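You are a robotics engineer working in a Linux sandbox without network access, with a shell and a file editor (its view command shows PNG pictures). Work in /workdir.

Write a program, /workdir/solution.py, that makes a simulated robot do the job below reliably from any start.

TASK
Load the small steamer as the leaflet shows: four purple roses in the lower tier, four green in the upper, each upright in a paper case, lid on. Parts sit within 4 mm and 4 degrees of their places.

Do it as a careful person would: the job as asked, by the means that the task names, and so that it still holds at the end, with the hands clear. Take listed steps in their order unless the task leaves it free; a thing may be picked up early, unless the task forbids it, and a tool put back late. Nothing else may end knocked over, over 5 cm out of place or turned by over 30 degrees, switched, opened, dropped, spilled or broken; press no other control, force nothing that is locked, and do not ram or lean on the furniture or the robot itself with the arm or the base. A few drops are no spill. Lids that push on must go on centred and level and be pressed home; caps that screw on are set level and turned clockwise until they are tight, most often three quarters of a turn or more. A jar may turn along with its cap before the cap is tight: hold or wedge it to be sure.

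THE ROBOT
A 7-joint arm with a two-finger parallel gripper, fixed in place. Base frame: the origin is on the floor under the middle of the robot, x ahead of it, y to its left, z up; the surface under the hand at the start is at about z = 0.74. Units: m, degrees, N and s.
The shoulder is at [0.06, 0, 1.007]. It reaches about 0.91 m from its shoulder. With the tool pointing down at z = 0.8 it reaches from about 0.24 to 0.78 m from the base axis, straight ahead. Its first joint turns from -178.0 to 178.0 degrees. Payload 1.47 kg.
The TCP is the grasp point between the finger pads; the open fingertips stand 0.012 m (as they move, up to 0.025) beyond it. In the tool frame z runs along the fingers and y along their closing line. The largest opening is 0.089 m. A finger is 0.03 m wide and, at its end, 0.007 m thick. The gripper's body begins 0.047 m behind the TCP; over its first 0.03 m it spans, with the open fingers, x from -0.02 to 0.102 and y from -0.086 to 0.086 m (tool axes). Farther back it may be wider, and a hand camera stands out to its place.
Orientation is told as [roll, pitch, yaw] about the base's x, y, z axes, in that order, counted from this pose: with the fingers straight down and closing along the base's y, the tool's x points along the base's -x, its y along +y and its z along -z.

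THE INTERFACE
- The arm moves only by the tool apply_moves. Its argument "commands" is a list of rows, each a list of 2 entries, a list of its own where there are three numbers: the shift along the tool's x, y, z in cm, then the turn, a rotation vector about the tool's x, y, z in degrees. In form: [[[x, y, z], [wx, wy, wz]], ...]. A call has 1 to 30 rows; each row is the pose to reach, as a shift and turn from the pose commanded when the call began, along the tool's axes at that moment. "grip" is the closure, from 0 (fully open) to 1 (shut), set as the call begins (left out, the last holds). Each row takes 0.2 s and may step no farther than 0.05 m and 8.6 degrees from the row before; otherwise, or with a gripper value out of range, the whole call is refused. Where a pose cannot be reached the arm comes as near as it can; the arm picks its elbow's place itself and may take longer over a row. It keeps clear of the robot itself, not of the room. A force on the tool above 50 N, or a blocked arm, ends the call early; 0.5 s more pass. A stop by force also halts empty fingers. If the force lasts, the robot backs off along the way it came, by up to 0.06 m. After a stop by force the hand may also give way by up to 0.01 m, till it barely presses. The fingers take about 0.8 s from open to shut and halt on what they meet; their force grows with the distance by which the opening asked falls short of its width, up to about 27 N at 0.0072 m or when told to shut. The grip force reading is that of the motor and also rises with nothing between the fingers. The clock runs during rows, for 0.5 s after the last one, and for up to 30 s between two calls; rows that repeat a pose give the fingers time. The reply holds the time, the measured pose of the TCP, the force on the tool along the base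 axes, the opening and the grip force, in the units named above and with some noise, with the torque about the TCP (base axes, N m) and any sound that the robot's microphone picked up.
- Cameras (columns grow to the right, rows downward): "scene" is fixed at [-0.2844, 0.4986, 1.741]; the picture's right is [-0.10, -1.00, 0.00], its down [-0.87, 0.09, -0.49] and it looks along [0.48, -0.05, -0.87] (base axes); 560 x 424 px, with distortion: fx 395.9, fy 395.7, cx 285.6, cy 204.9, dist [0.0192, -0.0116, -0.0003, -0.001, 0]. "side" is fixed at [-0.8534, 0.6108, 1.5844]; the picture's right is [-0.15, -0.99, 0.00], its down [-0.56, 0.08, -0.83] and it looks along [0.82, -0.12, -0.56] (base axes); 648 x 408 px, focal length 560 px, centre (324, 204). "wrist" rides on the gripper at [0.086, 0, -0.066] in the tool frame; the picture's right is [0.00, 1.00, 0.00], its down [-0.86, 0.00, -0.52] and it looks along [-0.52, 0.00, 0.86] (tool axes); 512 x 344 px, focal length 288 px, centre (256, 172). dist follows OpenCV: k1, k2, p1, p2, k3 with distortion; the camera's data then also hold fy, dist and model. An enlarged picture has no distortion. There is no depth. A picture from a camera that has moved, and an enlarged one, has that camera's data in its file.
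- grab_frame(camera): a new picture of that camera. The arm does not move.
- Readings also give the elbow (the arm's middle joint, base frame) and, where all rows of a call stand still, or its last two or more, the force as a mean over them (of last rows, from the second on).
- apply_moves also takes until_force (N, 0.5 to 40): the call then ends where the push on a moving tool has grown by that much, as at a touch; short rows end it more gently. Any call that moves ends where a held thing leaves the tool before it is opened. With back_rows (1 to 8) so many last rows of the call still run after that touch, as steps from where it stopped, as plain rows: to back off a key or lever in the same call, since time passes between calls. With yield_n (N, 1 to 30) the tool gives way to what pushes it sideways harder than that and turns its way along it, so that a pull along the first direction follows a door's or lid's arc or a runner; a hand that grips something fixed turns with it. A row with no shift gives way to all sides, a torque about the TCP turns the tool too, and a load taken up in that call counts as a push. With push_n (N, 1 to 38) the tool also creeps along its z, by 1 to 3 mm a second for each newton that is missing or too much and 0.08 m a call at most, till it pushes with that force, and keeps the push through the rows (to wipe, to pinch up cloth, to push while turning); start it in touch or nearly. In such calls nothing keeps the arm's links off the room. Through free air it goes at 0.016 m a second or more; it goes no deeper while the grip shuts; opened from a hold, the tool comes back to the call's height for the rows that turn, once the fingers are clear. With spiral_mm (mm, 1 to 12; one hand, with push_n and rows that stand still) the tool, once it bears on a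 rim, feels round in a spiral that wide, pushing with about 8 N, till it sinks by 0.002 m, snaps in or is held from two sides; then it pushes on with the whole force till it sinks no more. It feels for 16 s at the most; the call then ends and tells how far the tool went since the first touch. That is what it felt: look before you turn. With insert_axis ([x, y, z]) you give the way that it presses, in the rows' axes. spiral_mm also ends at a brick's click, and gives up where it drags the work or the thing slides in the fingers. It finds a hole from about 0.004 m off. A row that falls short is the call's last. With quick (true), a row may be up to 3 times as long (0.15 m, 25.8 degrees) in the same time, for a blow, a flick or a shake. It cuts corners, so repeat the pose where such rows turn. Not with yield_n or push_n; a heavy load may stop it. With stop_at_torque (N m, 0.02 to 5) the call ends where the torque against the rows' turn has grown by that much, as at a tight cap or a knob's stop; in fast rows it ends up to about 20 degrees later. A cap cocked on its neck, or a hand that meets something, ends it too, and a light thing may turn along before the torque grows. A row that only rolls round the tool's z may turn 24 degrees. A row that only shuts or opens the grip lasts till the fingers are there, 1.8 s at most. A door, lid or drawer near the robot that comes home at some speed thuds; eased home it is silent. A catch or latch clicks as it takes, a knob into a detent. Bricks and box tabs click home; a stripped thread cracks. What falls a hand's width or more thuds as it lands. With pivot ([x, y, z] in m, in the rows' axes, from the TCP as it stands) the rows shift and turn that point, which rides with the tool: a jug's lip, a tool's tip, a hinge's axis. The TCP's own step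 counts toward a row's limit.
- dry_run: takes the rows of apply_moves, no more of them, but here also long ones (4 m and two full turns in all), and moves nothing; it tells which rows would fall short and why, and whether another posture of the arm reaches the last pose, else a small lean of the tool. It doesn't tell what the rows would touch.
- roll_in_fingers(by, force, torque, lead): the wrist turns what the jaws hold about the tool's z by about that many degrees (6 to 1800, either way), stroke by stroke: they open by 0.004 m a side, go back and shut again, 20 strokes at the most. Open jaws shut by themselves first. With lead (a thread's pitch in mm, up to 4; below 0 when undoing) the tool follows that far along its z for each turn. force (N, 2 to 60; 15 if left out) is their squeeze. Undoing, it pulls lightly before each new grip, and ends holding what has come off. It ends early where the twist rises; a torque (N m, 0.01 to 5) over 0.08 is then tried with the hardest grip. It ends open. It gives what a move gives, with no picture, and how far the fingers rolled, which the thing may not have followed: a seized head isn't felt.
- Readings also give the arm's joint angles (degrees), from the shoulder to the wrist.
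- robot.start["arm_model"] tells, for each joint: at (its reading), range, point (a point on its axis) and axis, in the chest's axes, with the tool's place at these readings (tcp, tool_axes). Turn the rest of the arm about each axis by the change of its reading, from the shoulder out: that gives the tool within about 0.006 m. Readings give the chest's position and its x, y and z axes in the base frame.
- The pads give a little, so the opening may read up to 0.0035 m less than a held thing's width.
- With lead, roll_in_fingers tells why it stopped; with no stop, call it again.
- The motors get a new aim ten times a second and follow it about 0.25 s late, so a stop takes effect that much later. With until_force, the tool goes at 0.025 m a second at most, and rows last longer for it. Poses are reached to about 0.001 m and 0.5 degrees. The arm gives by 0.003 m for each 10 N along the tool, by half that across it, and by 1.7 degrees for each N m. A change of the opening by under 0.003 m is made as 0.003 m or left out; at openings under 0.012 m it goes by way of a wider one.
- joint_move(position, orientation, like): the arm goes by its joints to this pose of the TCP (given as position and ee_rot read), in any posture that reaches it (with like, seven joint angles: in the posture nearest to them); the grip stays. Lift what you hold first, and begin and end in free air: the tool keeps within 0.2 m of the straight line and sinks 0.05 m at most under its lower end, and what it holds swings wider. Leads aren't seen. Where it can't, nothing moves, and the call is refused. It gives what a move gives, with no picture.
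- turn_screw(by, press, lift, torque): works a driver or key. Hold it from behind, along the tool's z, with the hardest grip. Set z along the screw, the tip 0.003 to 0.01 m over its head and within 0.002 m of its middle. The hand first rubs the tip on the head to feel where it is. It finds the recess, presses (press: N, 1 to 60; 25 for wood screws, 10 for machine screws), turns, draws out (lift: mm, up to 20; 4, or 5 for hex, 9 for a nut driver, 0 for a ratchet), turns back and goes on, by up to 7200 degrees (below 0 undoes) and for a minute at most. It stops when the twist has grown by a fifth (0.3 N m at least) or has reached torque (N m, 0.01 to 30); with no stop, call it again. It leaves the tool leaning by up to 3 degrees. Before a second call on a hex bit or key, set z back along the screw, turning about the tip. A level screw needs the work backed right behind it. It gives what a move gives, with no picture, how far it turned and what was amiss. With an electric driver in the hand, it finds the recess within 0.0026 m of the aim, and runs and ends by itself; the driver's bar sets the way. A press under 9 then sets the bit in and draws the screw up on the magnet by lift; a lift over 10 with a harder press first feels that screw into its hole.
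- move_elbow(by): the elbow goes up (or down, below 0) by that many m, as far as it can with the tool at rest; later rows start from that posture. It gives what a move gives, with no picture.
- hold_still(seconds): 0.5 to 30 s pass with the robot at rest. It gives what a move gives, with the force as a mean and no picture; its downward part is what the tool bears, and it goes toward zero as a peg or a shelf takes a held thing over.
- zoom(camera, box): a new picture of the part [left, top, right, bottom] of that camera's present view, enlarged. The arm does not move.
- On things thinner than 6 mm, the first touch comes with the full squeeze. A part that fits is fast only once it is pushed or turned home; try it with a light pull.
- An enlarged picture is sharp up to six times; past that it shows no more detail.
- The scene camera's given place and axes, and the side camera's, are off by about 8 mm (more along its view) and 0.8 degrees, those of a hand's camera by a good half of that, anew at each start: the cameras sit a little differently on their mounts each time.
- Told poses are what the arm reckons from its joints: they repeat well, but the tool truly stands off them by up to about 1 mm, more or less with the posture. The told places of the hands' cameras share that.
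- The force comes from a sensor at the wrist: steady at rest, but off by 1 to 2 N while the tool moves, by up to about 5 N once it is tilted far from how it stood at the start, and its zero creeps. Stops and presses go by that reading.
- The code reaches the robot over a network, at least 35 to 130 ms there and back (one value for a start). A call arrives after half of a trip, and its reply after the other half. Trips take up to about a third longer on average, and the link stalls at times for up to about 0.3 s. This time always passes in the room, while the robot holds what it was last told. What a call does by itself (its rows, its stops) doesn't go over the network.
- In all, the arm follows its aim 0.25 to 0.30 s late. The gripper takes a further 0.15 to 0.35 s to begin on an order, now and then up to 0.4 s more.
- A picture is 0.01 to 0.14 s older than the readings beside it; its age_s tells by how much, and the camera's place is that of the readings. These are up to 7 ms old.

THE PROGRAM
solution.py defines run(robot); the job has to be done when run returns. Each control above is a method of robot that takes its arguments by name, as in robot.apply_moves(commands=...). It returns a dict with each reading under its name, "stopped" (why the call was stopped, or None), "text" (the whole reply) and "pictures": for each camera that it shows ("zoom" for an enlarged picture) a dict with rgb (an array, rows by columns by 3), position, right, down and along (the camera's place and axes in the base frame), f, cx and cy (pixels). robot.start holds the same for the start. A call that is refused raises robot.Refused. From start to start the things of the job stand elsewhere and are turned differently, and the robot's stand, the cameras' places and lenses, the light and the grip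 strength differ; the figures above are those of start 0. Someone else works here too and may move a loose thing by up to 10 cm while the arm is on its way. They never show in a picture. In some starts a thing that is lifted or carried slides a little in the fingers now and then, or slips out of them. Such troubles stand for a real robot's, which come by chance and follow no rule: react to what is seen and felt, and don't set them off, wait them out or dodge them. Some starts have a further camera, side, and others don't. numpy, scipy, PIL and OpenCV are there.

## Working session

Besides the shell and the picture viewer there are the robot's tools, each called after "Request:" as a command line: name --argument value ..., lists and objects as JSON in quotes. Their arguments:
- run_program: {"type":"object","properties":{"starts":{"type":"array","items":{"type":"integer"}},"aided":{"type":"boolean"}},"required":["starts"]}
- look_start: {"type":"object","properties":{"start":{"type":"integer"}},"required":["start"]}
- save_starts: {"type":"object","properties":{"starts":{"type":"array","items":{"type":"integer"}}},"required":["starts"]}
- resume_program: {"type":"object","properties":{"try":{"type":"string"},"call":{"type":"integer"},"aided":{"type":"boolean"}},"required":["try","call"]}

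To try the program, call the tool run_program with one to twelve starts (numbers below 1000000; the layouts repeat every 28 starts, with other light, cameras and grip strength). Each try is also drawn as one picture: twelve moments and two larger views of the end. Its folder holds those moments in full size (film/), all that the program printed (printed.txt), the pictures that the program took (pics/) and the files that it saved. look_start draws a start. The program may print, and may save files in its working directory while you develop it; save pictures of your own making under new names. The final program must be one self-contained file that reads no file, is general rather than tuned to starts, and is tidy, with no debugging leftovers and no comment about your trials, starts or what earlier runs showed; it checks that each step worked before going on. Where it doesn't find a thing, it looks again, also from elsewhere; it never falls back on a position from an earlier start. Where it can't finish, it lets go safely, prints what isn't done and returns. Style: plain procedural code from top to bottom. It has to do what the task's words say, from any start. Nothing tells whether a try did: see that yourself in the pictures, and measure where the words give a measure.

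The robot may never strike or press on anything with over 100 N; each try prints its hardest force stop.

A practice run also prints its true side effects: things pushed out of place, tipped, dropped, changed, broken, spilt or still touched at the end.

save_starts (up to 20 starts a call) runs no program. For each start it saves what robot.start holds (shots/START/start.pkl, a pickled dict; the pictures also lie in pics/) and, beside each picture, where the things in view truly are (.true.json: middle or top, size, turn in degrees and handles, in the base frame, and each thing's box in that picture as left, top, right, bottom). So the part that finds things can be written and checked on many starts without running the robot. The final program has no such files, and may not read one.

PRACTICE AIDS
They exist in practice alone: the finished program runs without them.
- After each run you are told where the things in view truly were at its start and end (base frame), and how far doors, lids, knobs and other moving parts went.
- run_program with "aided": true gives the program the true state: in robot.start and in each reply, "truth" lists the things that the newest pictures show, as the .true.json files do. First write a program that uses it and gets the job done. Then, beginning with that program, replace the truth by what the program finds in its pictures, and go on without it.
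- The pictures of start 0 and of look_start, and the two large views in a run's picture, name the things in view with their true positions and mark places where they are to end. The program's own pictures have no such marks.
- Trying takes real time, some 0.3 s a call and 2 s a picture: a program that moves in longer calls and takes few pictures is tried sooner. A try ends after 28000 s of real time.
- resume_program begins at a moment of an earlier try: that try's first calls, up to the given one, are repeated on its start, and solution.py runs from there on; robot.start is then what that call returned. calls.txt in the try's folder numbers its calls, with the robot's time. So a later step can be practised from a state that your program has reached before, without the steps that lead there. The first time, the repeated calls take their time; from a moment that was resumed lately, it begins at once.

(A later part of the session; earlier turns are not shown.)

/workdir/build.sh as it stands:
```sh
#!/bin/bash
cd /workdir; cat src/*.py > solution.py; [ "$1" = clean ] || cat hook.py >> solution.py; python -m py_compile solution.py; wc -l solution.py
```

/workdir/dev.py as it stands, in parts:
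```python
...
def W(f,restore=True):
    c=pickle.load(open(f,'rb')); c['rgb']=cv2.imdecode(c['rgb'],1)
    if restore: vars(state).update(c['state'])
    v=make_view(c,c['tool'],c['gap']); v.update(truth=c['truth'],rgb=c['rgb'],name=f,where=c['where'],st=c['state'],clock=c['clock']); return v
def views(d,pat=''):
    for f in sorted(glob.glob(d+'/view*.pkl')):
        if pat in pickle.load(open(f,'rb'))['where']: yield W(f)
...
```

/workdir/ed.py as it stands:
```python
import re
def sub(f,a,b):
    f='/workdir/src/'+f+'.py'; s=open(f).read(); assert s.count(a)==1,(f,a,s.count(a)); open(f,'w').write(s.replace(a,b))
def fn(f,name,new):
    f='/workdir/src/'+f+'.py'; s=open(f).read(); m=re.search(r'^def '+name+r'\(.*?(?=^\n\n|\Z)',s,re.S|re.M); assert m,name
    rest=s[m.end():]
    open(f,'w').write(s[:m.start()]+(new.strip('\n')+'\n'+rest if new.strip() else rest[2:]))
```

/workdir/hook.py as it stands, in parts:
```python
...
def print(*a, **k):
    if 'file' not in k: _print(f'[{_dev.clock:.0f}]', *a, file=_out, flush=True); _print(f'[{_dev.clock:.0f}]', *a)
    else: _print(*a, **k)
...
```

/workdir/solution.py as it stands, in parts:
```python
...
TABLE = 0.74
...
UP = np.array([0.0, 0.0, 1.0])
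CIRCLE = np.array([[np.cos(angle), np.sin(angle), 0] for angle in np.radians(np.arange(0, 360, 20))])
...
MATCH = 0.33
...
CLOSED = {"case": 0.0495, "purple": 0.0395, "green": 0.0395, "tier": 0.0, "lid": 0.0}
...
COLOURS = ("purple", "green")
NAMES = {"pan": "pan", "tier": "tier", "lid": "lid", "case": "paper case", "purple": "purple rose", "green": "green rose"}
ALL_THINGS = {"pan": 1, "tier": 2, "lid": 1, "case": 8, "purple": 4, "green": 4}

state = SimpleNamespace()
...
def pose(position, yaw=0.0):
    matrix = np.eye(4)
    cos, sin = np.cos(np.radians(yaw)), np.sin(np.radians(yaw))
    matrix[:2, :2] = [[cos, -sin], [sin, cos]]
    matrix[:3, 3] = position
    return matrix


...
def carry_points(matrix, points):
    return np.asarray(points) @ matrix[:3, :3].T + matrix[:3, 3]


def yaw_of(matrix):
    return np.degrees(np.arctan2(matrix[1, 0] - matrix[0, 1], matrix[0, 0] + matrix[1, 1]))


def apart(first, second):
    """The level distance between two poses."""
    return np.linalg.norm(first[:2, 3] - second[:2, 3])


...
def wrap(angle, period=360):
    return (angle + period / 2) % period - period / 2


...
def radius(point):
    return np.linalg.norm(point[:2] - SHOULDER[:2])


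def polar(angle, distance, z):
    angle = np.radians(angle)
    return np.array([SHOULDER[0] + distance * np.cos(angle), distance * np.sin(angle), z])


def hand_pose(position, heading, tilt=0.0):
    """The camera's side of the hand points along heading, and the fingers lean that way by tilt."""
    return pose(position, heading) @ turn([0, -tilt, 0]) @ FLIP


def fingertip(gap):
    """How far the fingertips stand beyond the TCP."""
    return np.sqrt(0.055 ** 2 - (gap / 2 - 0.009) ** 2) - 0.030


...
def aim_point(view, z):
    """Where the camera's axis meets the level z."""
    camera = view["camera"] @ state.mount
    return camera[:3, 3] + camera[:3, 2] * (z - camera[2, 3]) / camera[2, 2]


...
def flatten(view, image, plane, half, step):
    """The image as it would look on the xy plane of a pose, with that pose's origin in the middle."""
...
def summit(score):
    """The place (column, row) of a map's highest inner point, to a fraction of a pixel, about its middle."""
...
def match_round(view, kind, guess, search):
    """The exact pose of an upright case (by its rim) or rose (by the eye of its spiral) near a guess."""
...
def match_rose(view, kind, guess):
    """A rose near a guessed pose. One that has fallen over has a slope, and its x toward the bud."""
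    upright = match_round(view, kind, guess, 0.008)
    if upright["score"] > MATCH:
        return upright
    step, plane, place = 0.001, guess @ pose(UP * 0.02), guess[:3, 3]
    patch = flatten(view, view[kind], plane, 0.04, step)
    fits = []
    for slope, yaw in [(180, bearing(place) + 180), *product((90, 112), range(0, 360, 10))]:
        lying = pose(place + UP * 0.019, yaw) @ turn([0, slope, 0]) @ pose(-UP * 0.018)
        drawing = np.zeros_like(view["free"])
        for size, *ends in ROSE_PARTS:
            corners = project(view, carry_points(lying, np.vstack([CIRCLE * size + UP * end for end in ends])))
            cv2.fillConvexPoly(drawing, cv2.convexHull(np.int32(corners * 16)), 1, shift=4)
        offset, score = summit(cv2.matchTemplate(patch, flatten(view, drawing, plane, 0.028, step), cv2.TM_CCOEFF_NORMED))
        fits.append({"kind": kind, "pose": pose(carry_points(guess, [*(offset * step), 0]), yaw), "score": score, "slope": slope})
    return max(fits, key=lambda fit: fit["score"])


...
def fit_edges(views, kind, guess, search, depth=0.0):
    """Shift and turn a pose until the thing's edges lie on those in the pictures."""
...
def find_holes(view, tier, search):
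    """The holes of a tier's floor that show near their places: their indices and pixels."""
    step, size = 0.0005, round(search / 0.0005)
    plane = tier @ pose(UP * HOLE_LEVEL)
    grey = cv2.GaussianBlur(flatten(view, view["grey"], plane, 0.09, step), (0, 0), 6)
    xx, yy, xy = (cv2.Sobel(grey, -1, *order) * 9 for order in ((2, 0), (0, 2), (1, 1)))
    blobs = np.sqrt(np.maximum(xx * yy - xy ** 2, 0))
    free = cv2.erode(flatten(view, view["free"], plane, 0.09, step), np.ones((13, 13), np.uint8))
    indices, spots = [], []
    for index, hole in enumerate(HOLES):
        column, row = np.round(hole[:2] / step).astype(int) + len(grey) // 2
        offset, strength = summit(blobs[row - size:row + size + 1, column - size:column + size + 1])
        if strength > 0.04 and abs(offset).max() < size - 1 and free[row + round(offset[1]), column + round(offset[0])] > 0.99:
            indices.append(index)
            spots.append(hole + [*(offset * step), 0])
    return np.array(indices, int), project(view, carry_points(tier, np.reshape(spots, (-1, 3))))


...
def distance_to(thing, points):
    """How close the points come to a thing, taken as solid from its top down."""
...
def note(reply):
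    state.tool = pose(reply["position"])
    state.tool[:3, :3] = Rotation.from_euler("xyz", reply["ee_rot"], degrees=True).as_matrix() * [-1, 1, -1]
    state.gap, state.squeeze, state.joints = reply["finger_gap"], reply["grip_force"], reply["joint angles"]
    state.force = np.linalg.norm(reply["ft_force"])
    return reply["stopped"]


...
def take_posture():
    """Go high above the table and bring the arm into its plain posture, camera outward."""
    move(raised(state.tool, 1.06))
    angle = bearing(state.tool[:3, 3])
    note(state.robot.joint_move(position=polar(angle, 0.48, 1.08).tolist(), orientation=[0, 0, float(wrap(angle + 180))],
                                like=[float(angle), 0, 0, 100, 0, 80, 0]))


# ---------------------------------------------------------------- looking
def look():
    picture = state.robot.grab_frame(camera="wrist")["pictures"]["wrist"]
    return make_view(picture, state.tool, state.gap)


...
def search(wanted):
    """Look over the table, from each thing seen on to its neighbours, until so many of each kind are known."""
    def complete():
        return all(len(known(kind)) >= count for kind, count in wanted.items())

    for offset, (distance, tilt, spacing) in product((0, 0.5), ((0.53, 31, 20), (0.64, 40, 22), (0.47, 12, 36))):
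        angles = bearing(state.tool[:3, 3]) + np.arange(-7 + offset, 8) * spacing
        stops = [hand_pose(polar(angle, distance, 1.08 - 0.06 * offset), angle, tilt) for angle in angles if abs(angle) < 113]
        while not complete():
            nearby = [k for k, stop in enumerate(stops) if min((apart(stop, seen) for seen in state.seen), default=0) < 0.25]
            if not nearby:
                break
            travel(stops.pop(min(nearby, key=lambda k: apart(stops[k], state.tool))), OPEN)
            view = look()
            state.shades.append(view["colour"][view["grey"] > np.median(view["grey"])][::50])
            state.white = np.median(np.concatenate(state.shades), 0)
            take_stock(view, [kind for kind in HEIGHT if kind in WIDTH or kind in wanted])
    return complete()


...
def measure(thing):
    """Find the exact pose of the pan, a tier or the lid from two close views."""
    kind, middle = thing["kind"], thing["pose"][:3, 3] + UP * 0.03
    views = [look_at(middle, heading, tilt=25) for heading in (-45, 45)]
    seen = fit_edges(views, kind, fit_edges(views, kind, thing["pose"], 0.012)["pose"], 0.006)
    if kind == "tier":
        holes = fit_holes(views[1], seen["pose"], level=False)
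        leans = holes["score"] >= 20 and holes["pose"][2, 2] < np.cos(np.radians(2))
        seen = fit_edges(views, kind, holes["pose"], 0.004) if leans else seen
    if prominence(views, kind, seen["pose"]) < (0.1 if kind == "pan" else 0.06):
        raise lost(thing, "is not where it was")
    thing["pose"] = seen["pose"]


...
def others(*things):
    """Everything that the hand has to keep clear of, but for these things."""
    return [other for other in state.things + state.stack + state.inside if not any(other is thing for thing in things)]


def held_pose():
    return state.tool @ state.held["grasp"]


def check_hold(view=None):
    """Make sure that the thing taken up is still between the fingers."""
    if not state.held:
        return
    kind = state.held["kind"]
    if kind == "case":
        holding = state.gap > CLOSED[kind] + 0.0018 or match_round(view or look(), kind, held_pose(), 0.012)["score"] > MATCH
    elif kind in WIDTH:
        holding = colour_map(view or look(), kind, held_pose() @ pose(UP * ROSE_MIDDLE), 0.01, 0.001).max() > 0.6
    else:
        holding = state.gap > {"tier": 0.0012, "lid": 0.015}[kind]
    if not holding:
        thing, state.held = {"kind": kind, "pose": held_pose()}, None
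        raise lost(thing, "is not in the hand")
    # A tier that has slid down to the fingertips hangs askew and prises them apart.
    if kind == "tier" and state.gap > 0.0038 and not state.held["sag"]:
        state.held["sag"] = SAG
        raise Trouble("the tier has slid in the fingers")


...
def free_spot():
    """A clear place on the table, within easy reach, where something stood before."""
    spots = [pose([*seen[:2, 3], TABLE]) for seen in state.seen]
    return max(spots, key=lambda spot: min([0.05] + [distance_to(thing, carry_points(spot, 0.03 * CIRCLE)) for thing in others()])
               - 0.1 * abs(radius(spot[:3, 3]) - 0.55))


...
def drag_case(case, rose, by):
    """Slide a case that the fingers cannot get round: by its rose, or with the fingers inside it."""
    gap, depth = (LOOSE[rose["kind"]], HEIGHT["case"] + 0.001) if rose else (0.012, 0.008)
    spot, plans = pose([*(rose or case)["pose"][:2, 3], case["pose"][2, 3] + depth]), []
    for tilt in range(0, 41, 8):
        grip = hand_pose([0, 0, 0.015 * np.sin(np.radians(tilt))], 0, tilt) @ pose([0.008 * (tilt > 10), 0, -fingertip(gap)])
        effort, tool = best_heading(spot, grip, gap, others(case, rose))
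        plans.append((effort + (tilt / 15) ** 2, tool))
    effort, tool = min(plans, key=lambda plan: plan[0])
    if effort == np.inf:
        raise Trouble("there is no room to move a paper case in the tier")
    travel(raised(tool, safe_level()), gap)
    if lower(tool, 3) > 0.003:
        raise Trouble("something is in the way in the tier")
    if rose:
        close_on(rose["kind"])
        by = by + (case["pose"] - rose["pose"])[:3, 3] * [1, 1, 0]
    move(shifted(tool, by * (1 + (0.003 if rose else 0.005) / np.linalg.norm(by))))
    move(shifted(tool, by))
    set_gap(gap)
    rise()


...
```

```bash
cd /workdir && cp -r src src_041 && python - <<'E'
from ed import *
sub('e_move','''    seen = fit_edges(views, kind, fit_edges(views, kind, thing["pose"], 0.012)["pose"], 0.006)
''','''    rough = [fit_edges(views, kind, thing["pose"] @ pose([0, 0, 0], yaw), 0.012) for yaw in (0, 90)]
    seen = fit_edges(views, kind, max(rough, key=lambda fit: fit["score"])["pose"], 0.006)
''')
sub('e_move','''"""Find the exact pose of the pan, a tier or the lid from two close views."""''',
 '''"""Find the exact pose of the pan, a tier or the lid, and the sides with the handles, from two close views."""''')
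sub('a_head','''NAMES = {"pan": "pan", "tier": "tier", "lid": "lid", "case": "paper case", "purple": "purple rose", "green": "green rose"}''',
'''NAMES = {"pan": "pan", "tier": "tier", "lid": "lid",
         "case": "paper case", "purple": "purple rose", "green": "green rose"}''')
sub('b_see','''        offset, score = summit(cv2.matchTemplate(patch, flatten(view, drawing, plane, 0.028, step), cv2.TM_CCOEFF_NORMED))
        fits.append({"kind": kind, "pose": pose(carry_points(guess, [*(offset * step), 0]), yaw), "score": score, "slope": slope})
''','''        template = flatten(view, drawing, plane, 0.028, step)
        offset, score = summit(cv2.matchTemplate(patch, template, cv2.TM_CCOEFF_NORMED))
        middle = carry_points(guess, [*(offset * step), 0])
        fits.append({"kind": kind, "pose": pose(middle, yaw), "score": score, "slope": slope})
''')
sub('c_sq','''        if strength > 0.04 and abs(offset).max() < size - 1 and free[row + round(offset[1]), column + round(offset[0])] > 0.99:
''','''        in_sight = free[row + round(offset[1]), column + round(offset[0])] > 0.99
        if in_sight and strength > 0.04 and abs(offset).max() < size - 1:
''')
sub('e_move','''    note(state.robot.joint_move(position=polar(angle, 0.48, 1.08).tolist(), orientation=[0, 0, float(wrap(angle + 180))],
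                                like=[float(angle), 0, 0, 100, 0, 80, 0]))
''','''    note(state.robot.joint_move(position=polar(angle, 0.48, 1.08).tolist(),
                                orientation=[0, 0, float(wrap(angle + 180))],
                                like=[float(angle), 0, 0, 100, 0, 80, 0]))
''')
sub('e_move','''        stops = [hand_pose(polar(angle, distance, 1.08 - 0.06 * offset), angle, tilt) for angle in angles if abs(angle) < 113]
''','''        stops = [hand_pose(polar(angle, distance, 1.08 - 0.06 * offset), angle, tilt)
                 for angle in angles if abs(angle) < 113]
''')
sub('e_move','''            nearby = [k for k, stop in enumerate(stops) if min((apart(stop, seen) for seen in state.seen), default=0) < 0.25]
''','''            nearby = [k for k, stop in enumerate(stops)
                      if min((apart(stop, seen) for seen in state.seen), default=0) < 0.25]
''')
sub('f_job','''        holding = state.gap > CLOSED[kind] + 0.0018 or match_round(view or look(), kind, held_pose(), 0.012)["score"] > MATCH
''','''        holding = (state.gap > CLOSED[kind] + 0.0018
                   or match_round(view or look(), kind, held_pose(), 0.012)["score"] > MATCH)
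''')
sub('f_job','''    spots = [pose([*seen[:2, 3], TABLE]) for seen in state.seen]
    return max(spots, key=lambda spot: min([0.05] + [distance_to(thing, carry_points(spot, 0.03 * CIRCLE)) for thing in others()])
               - 0.1 * abs(radius(spot[:3, 3]) - 0.55))
''','''    def merit(spot):
        room = min([0.05] + [distance_to(thing, carry_points(spot, 0.03 * CIRCLE)) for thing in others()])
        return room - 0.1 * abs(radius(spot[:3, 3]) - 0.55)

    return max((pose([*seen[:2, 3], TABLE]) for seen in state.seen), key=merit)
''')
sub('f_job','''        grip = hand_pose([0, 0, 0.015 * np.sin(np.radians(tilt))], 0, tilt) @ pose([0.008 * (tilt > 10), 0, -fingertip(gap)])
''','''        tips = hand_pose(UP * 0.015 * np.sin(np.radians(tilt)), 0, tilt)
        grip = tips @ pose([0.008 * (tilt > 10), 0, -fingertip(gap)])
''')
E
diff -r src_041 src | head -90; ./build.sh clean; awk 'length>120' solution.py | wc -l; python -c "import solution"
cat > x7.py <<'E'
from dev import *
import re
worst=0
for d in sorted(glob.glob('runs/041*')):
    log=open(d+'/log.txt').read()
    nums=[int(n) for n in re.findall(r'VIEW (\d+) \S*measure/look_at',log)]
    out=[]
    for a,b in zip(nums[::2],nums[1::2]):
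        vs=[W(f'{d}/view{n:03d}.pkl') for n in (a,b)]
        aim=aim_point(vs[0],TABLE+0.03)
        t=min([t for t in state.things if t['kind'] in('pan','tier','lid')],key=lambda t:np.linalg.norm(t['pose'][:2,3]-aim[:2]))
        old=fit_edges(vs,t['kind'],fit_edges(vs,t['kind'],t['pose'],0.012)['pose'],0.006)['pose']
        res=[]
        for y in (0,90):
            it=iter(vs); globals()['look_at']=lambda *a,**k: next(it)
            u=dict(t,pose=t['pose']@pose([0,0,0],y)); measure(u)
            res.append(f"{apart(u['pose'],old)*1000:.1f}mm/{wrap(yaw_of(u['pose'])-yaw_of(old),90 if t['kind']=='lid' else 180):.1f}")
        out.append(t['kind']+' '+' '.join(res))
    print(d[5:],out,flush=True)
print(free_spot()[:3,3])
E
timeout 550 python x7.py
```

```text
diff -r src_041/a_head.py src/a_head.py
48c48,49
< NAMES = {"pan": "pan", "tier": "tier", "lid": "lid", "case": "paper case", "purple": "purple rose", "green": "green rose"}
---
> NAMES = {"pan": "pan", "tier": "tier", "lid": "lid",
>          "case": "paper case", "purple": "purple rose", "green": "green rose"}
diff -r src_041/b_see.py src/b_see.py
163,164c163,166
<         offset, score = summit(cv2.matchTemplate(patch, flatten(view, drawing, plane, 0.028, step), cv2.TM_CCOEFF_NORMED))
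<         fits.append({"kind": kind, "pose": pose(carry_points(guess, [*(offset * step), 0]), yaw), "score": score, "slope": slope})
---
>         template = flatten(view, drawing, plane, 0.028, step)
>         offset, score = summit(cv2.matchTemplate(patch, template, cv2.TM_CCOEFF_NORMED))
>         middle = carry_points(guess, [*(offset * step), 0])
>         fits.append({"kind": kind, "pose": pose(middle, yaw), "score": score, "slope": slope})
diff -r src_041/c_sq.py src/c_sq.py
89c89,90
<         if strength > 0.04 and abs(offset).max() < size - 1 and free[row + round(offset[1]), column + round(offset[0])] > 0.99:
---
>         in_sight = free[row + round(offset[1]), column + round(offset[0])] > 0.99
>         if in_sight and strength > 0.04 and abs(offset).max() < size - 1:
diff -r src_041/e_move.py src/e_move.py
138c138,139
<     note(state.robot.joint_move(position=polar(angle, 0.48, 1.08).tolist(), orientation=[0, 0, float(wrap(angle + 180))],
---
>     note(state.robot.joint_move(position=polar(angle, 0.48, 1.08).tolist(),
>                                 orientation=[0, 0, float(wrap(angle + 180))],
197c198,199
<         stops = [hand_pose(polar(angle, distance, 1.08 - 0.06 * offset), angle, tilt) for angle in angles if abs(angle) < 113]
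---
>         stops = [hand_pose(polar(angle, distance, 1.08 - 0.06 * offset), angle, tilt)
>                  for angle in angles if abs(angle) < 113]
199c201,202
<             nearby = [k for k, stop in enumerate(stops) if min((apart(stop, seen) for seen in state.seen), default=0) < 0.25]
---
>             nearby = [k for k, stop in enumerate(stops)
>                       if min((apart(stop, seen) for seen in state.seen), default=0) < 0.25]
218c221
<     """Find the exact pose of the pan, a tier or the lid from two close views."""
---
>     """Find the exact pose of the pan, a tier or the lid, and the sides with the handles, from two close views."""
221c224,225
<     seen = fit_edges(views, kind, fit_edges(views, kind, thing["pose"], 0.012)["pose"], 0.006)
---
>     rough = [fit_edges(views, kind, thing["pose"] @ pose([0, 0, 0], yaw), 0.012) for yaw in (0, 90)]
>     seen = fit_edges(views, kind, max(rough, key=lambda fit: fit["score"])["pose"], 0.006)
diff -r src_041/f_job.py src/f_job.py
20c20,21
<         holding = state.gap > CLOSED[kind] + 0.0018 or match_round(view or look(), kind, held_pose(), 0.012)["score"] > MATCH
---
>         holding = (state.gap > CLOSED[kind] + 0.0018
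>                    or match_round(view or look(), kind, held_pose(), 0.012)["score"] > MATCH)
325,327c326,330
<     spots = [pose([*seen[:2, 3], TABLE]) for seen in state.seen]
<     return max(spots, key=lambda spot: min([0.05] + [distance_to(thing, carry_points(spot, 0.03 * CIRCLE)) for thing in others()])
<                - 0.1 * abs(radius(spot[:3, 3]) - 0.55))
---
>     def merit(spot):
>         room = min([0.05] + [distance_to(thing, carry_points(spot, 0.03 * CIRCLE)) for thing in others()])
>         return room - 0.1 * abs(radius(spot[:3, 3]) - 0.55)
> 
>     return max((pose([*seen[:2, 3], TABLE]) for seen in state.seen), key=merit)
422c425,426
<         grip = hand_pose([0, 0, 0.015 * np.sin(np.radians(tilt))], 0, tilt) @ pose([0.008 * (tilt > 10), 0, -fingertip(gap)])
---
>         tips = hand_pose(UP * 0.015 * np.sin(np.radians(tilt)), 0, tilt)
>         grip = tips @ pose([0.008 * (tilt > 10), 0, -fingertip(gap)])
1446 solution.py
0Traceback (most recent call last):
  File "/workdir/x7.py", line 16, in <module>
    u=dict(t,pose=t['pose']@pose([0,0,0],y)); measure(u)
                                              ~~~~~~~^^^
  File "sol", line 865, in measure
  File "sol", line 799, in look_at
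  File "sol", line 769, in travel
  File "sol", line 698, in move
  File "sol", line 692, in glide
  File "sol", line 672, in send
AttributeError: 'types.SimpleNamespace' object has no attribute 'robot'
```

```bash
cd /workdir && sed -i "s/globals()\['look_at'\]/measure.__globals__['look_at']/" x7.py && timeout 570 python x7.py
```

```text
041_start66 ['pan 0.0mm/0.0 0.0mm/0.0', 'tier 0.0mm/0.0 0.0mm/0.0', 'pan 0.0mm/0.0 0.0mm/0.0', 'tier 0.0mm/0.0 0.0mm/-0.0', 'tier 0.0mm/0.0 0.0mm/0.0', 'lid 0.0mm/0.0 0.0mm/0.0']
041_start74 ['pan 0.0mm/0.0 0.0mm/0.0', 'tier 0.0mm/0.0 0.0mm/0.0', 'tier 0.0mm/0.0 0.0mm/0.0', 'lid 0.0mm/0.0 0.0mm/0.0']
041_start76 ['pan 0.0mm/0.0 0.0mm/0.0', 'tier 0.0mm/0.0 0.0mm/0.0', 'pan 0.0mm/0.0 0.0mm/0.0', 'tier 0.0mm/0.0 0.0mm/0.0', 'tier 0.0mm/0.0 0.0mm/0.0', 'lid 0.3mm/0.2 0.3mm/0.2']
041_start77 ['pan 0.0mm/0.0 0.0mm/0.0', 'tier 0.0mm/0.0 0.0mm/-0.0', 'tier 0.0mm/0.0 0.0mm/0.0', 'lid 0.0mm/0.0 0.0mm/-0.0']
041_start78 ['pan 0.0mm/0.0 0.0mm/0.0', 'tier 0.0mm/0.0 0.0mm/0.0', 'tier 0.0mm/0.0 0.0mm/-0.0', 'lid 0.8mm/-0.6 0.8mm/-0.6']
041_start79 ['pan 0.0mm/0.0 0.0mm/0.0', 'tier 0.0mm/0.0 0.0mm/0.0', 'tier 0.0mm/0.0 0.0mm/0.0', 'lid 0.0mm/0.0 0.0mm/0.0']
041_start80 ['pan 0.0mm/0.0 0.0mm/0.0', 'tier 0.0mm/0.0 0.0mm/0.0', 'tier 0.0mm/0.0 0.0mm/0.0', 'lid 0.4mm/-0.4 0.4mm/-0.4']
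041_start81 ['pan 0.0mm/0.0 0.0mm/0.0', 'tier 0.0mm/0.0 0.0mm/0.0', 'tier 0.0mm/0.0 0.0mm/0.0', 'lid 0.0mm/0.0 0.0mm/0.0']
041_start82 ['pan 0.0mm/0.0 0.0mm/0.0', 'tier 0.0mm/0.0 0.0mm/-0.0', 'tier 0.0mm/0.0 0.0mm/0.0', 'lid 0.3mm/0.3 0.3mm/0.3']
041_start83 ['pan 0.0mm/0.0 0.0mm/-0.0', 'tier 0.0mm/0.0 0.0mm/0.0', 'tier 0.0mm/0.0 0.0mm/0.0', 'lid 0.0mm/0.0 0.0mm/0.0']
041_start84 ['pan 0.0mm/0.0 0.0mm/0.0', 'tier 0.0mm/0.0 0.0mm/0.0', 'tier 0.0mm/0.0 0.0mm/0.0', 'lid 0.4mm/0.5 0.4mm/0.5']
041_start85 ['pan 0.0mm/0.0 0.0mm/0.0', 'tier 0.0mm/0.0 0.0mm/0.0', 'tier 0.0mm/0.0 0.0mm/0.0', 'lid 0.0mm/0.0 0.0mm/0.0', 'lid 0.0mm/0.0 0.0mm/0.0']
[0.49 0.3  0.74]
```

```bash
cd /workdir && ./build.sh clean && grep -c "development\|pickle\|truth" solution.py; md5sum solution.py; cp -r src src_042
```

```text
1446 solution.py
0
37e2b4c43c58b50b8f799b4c204b10d1  solution.py
```

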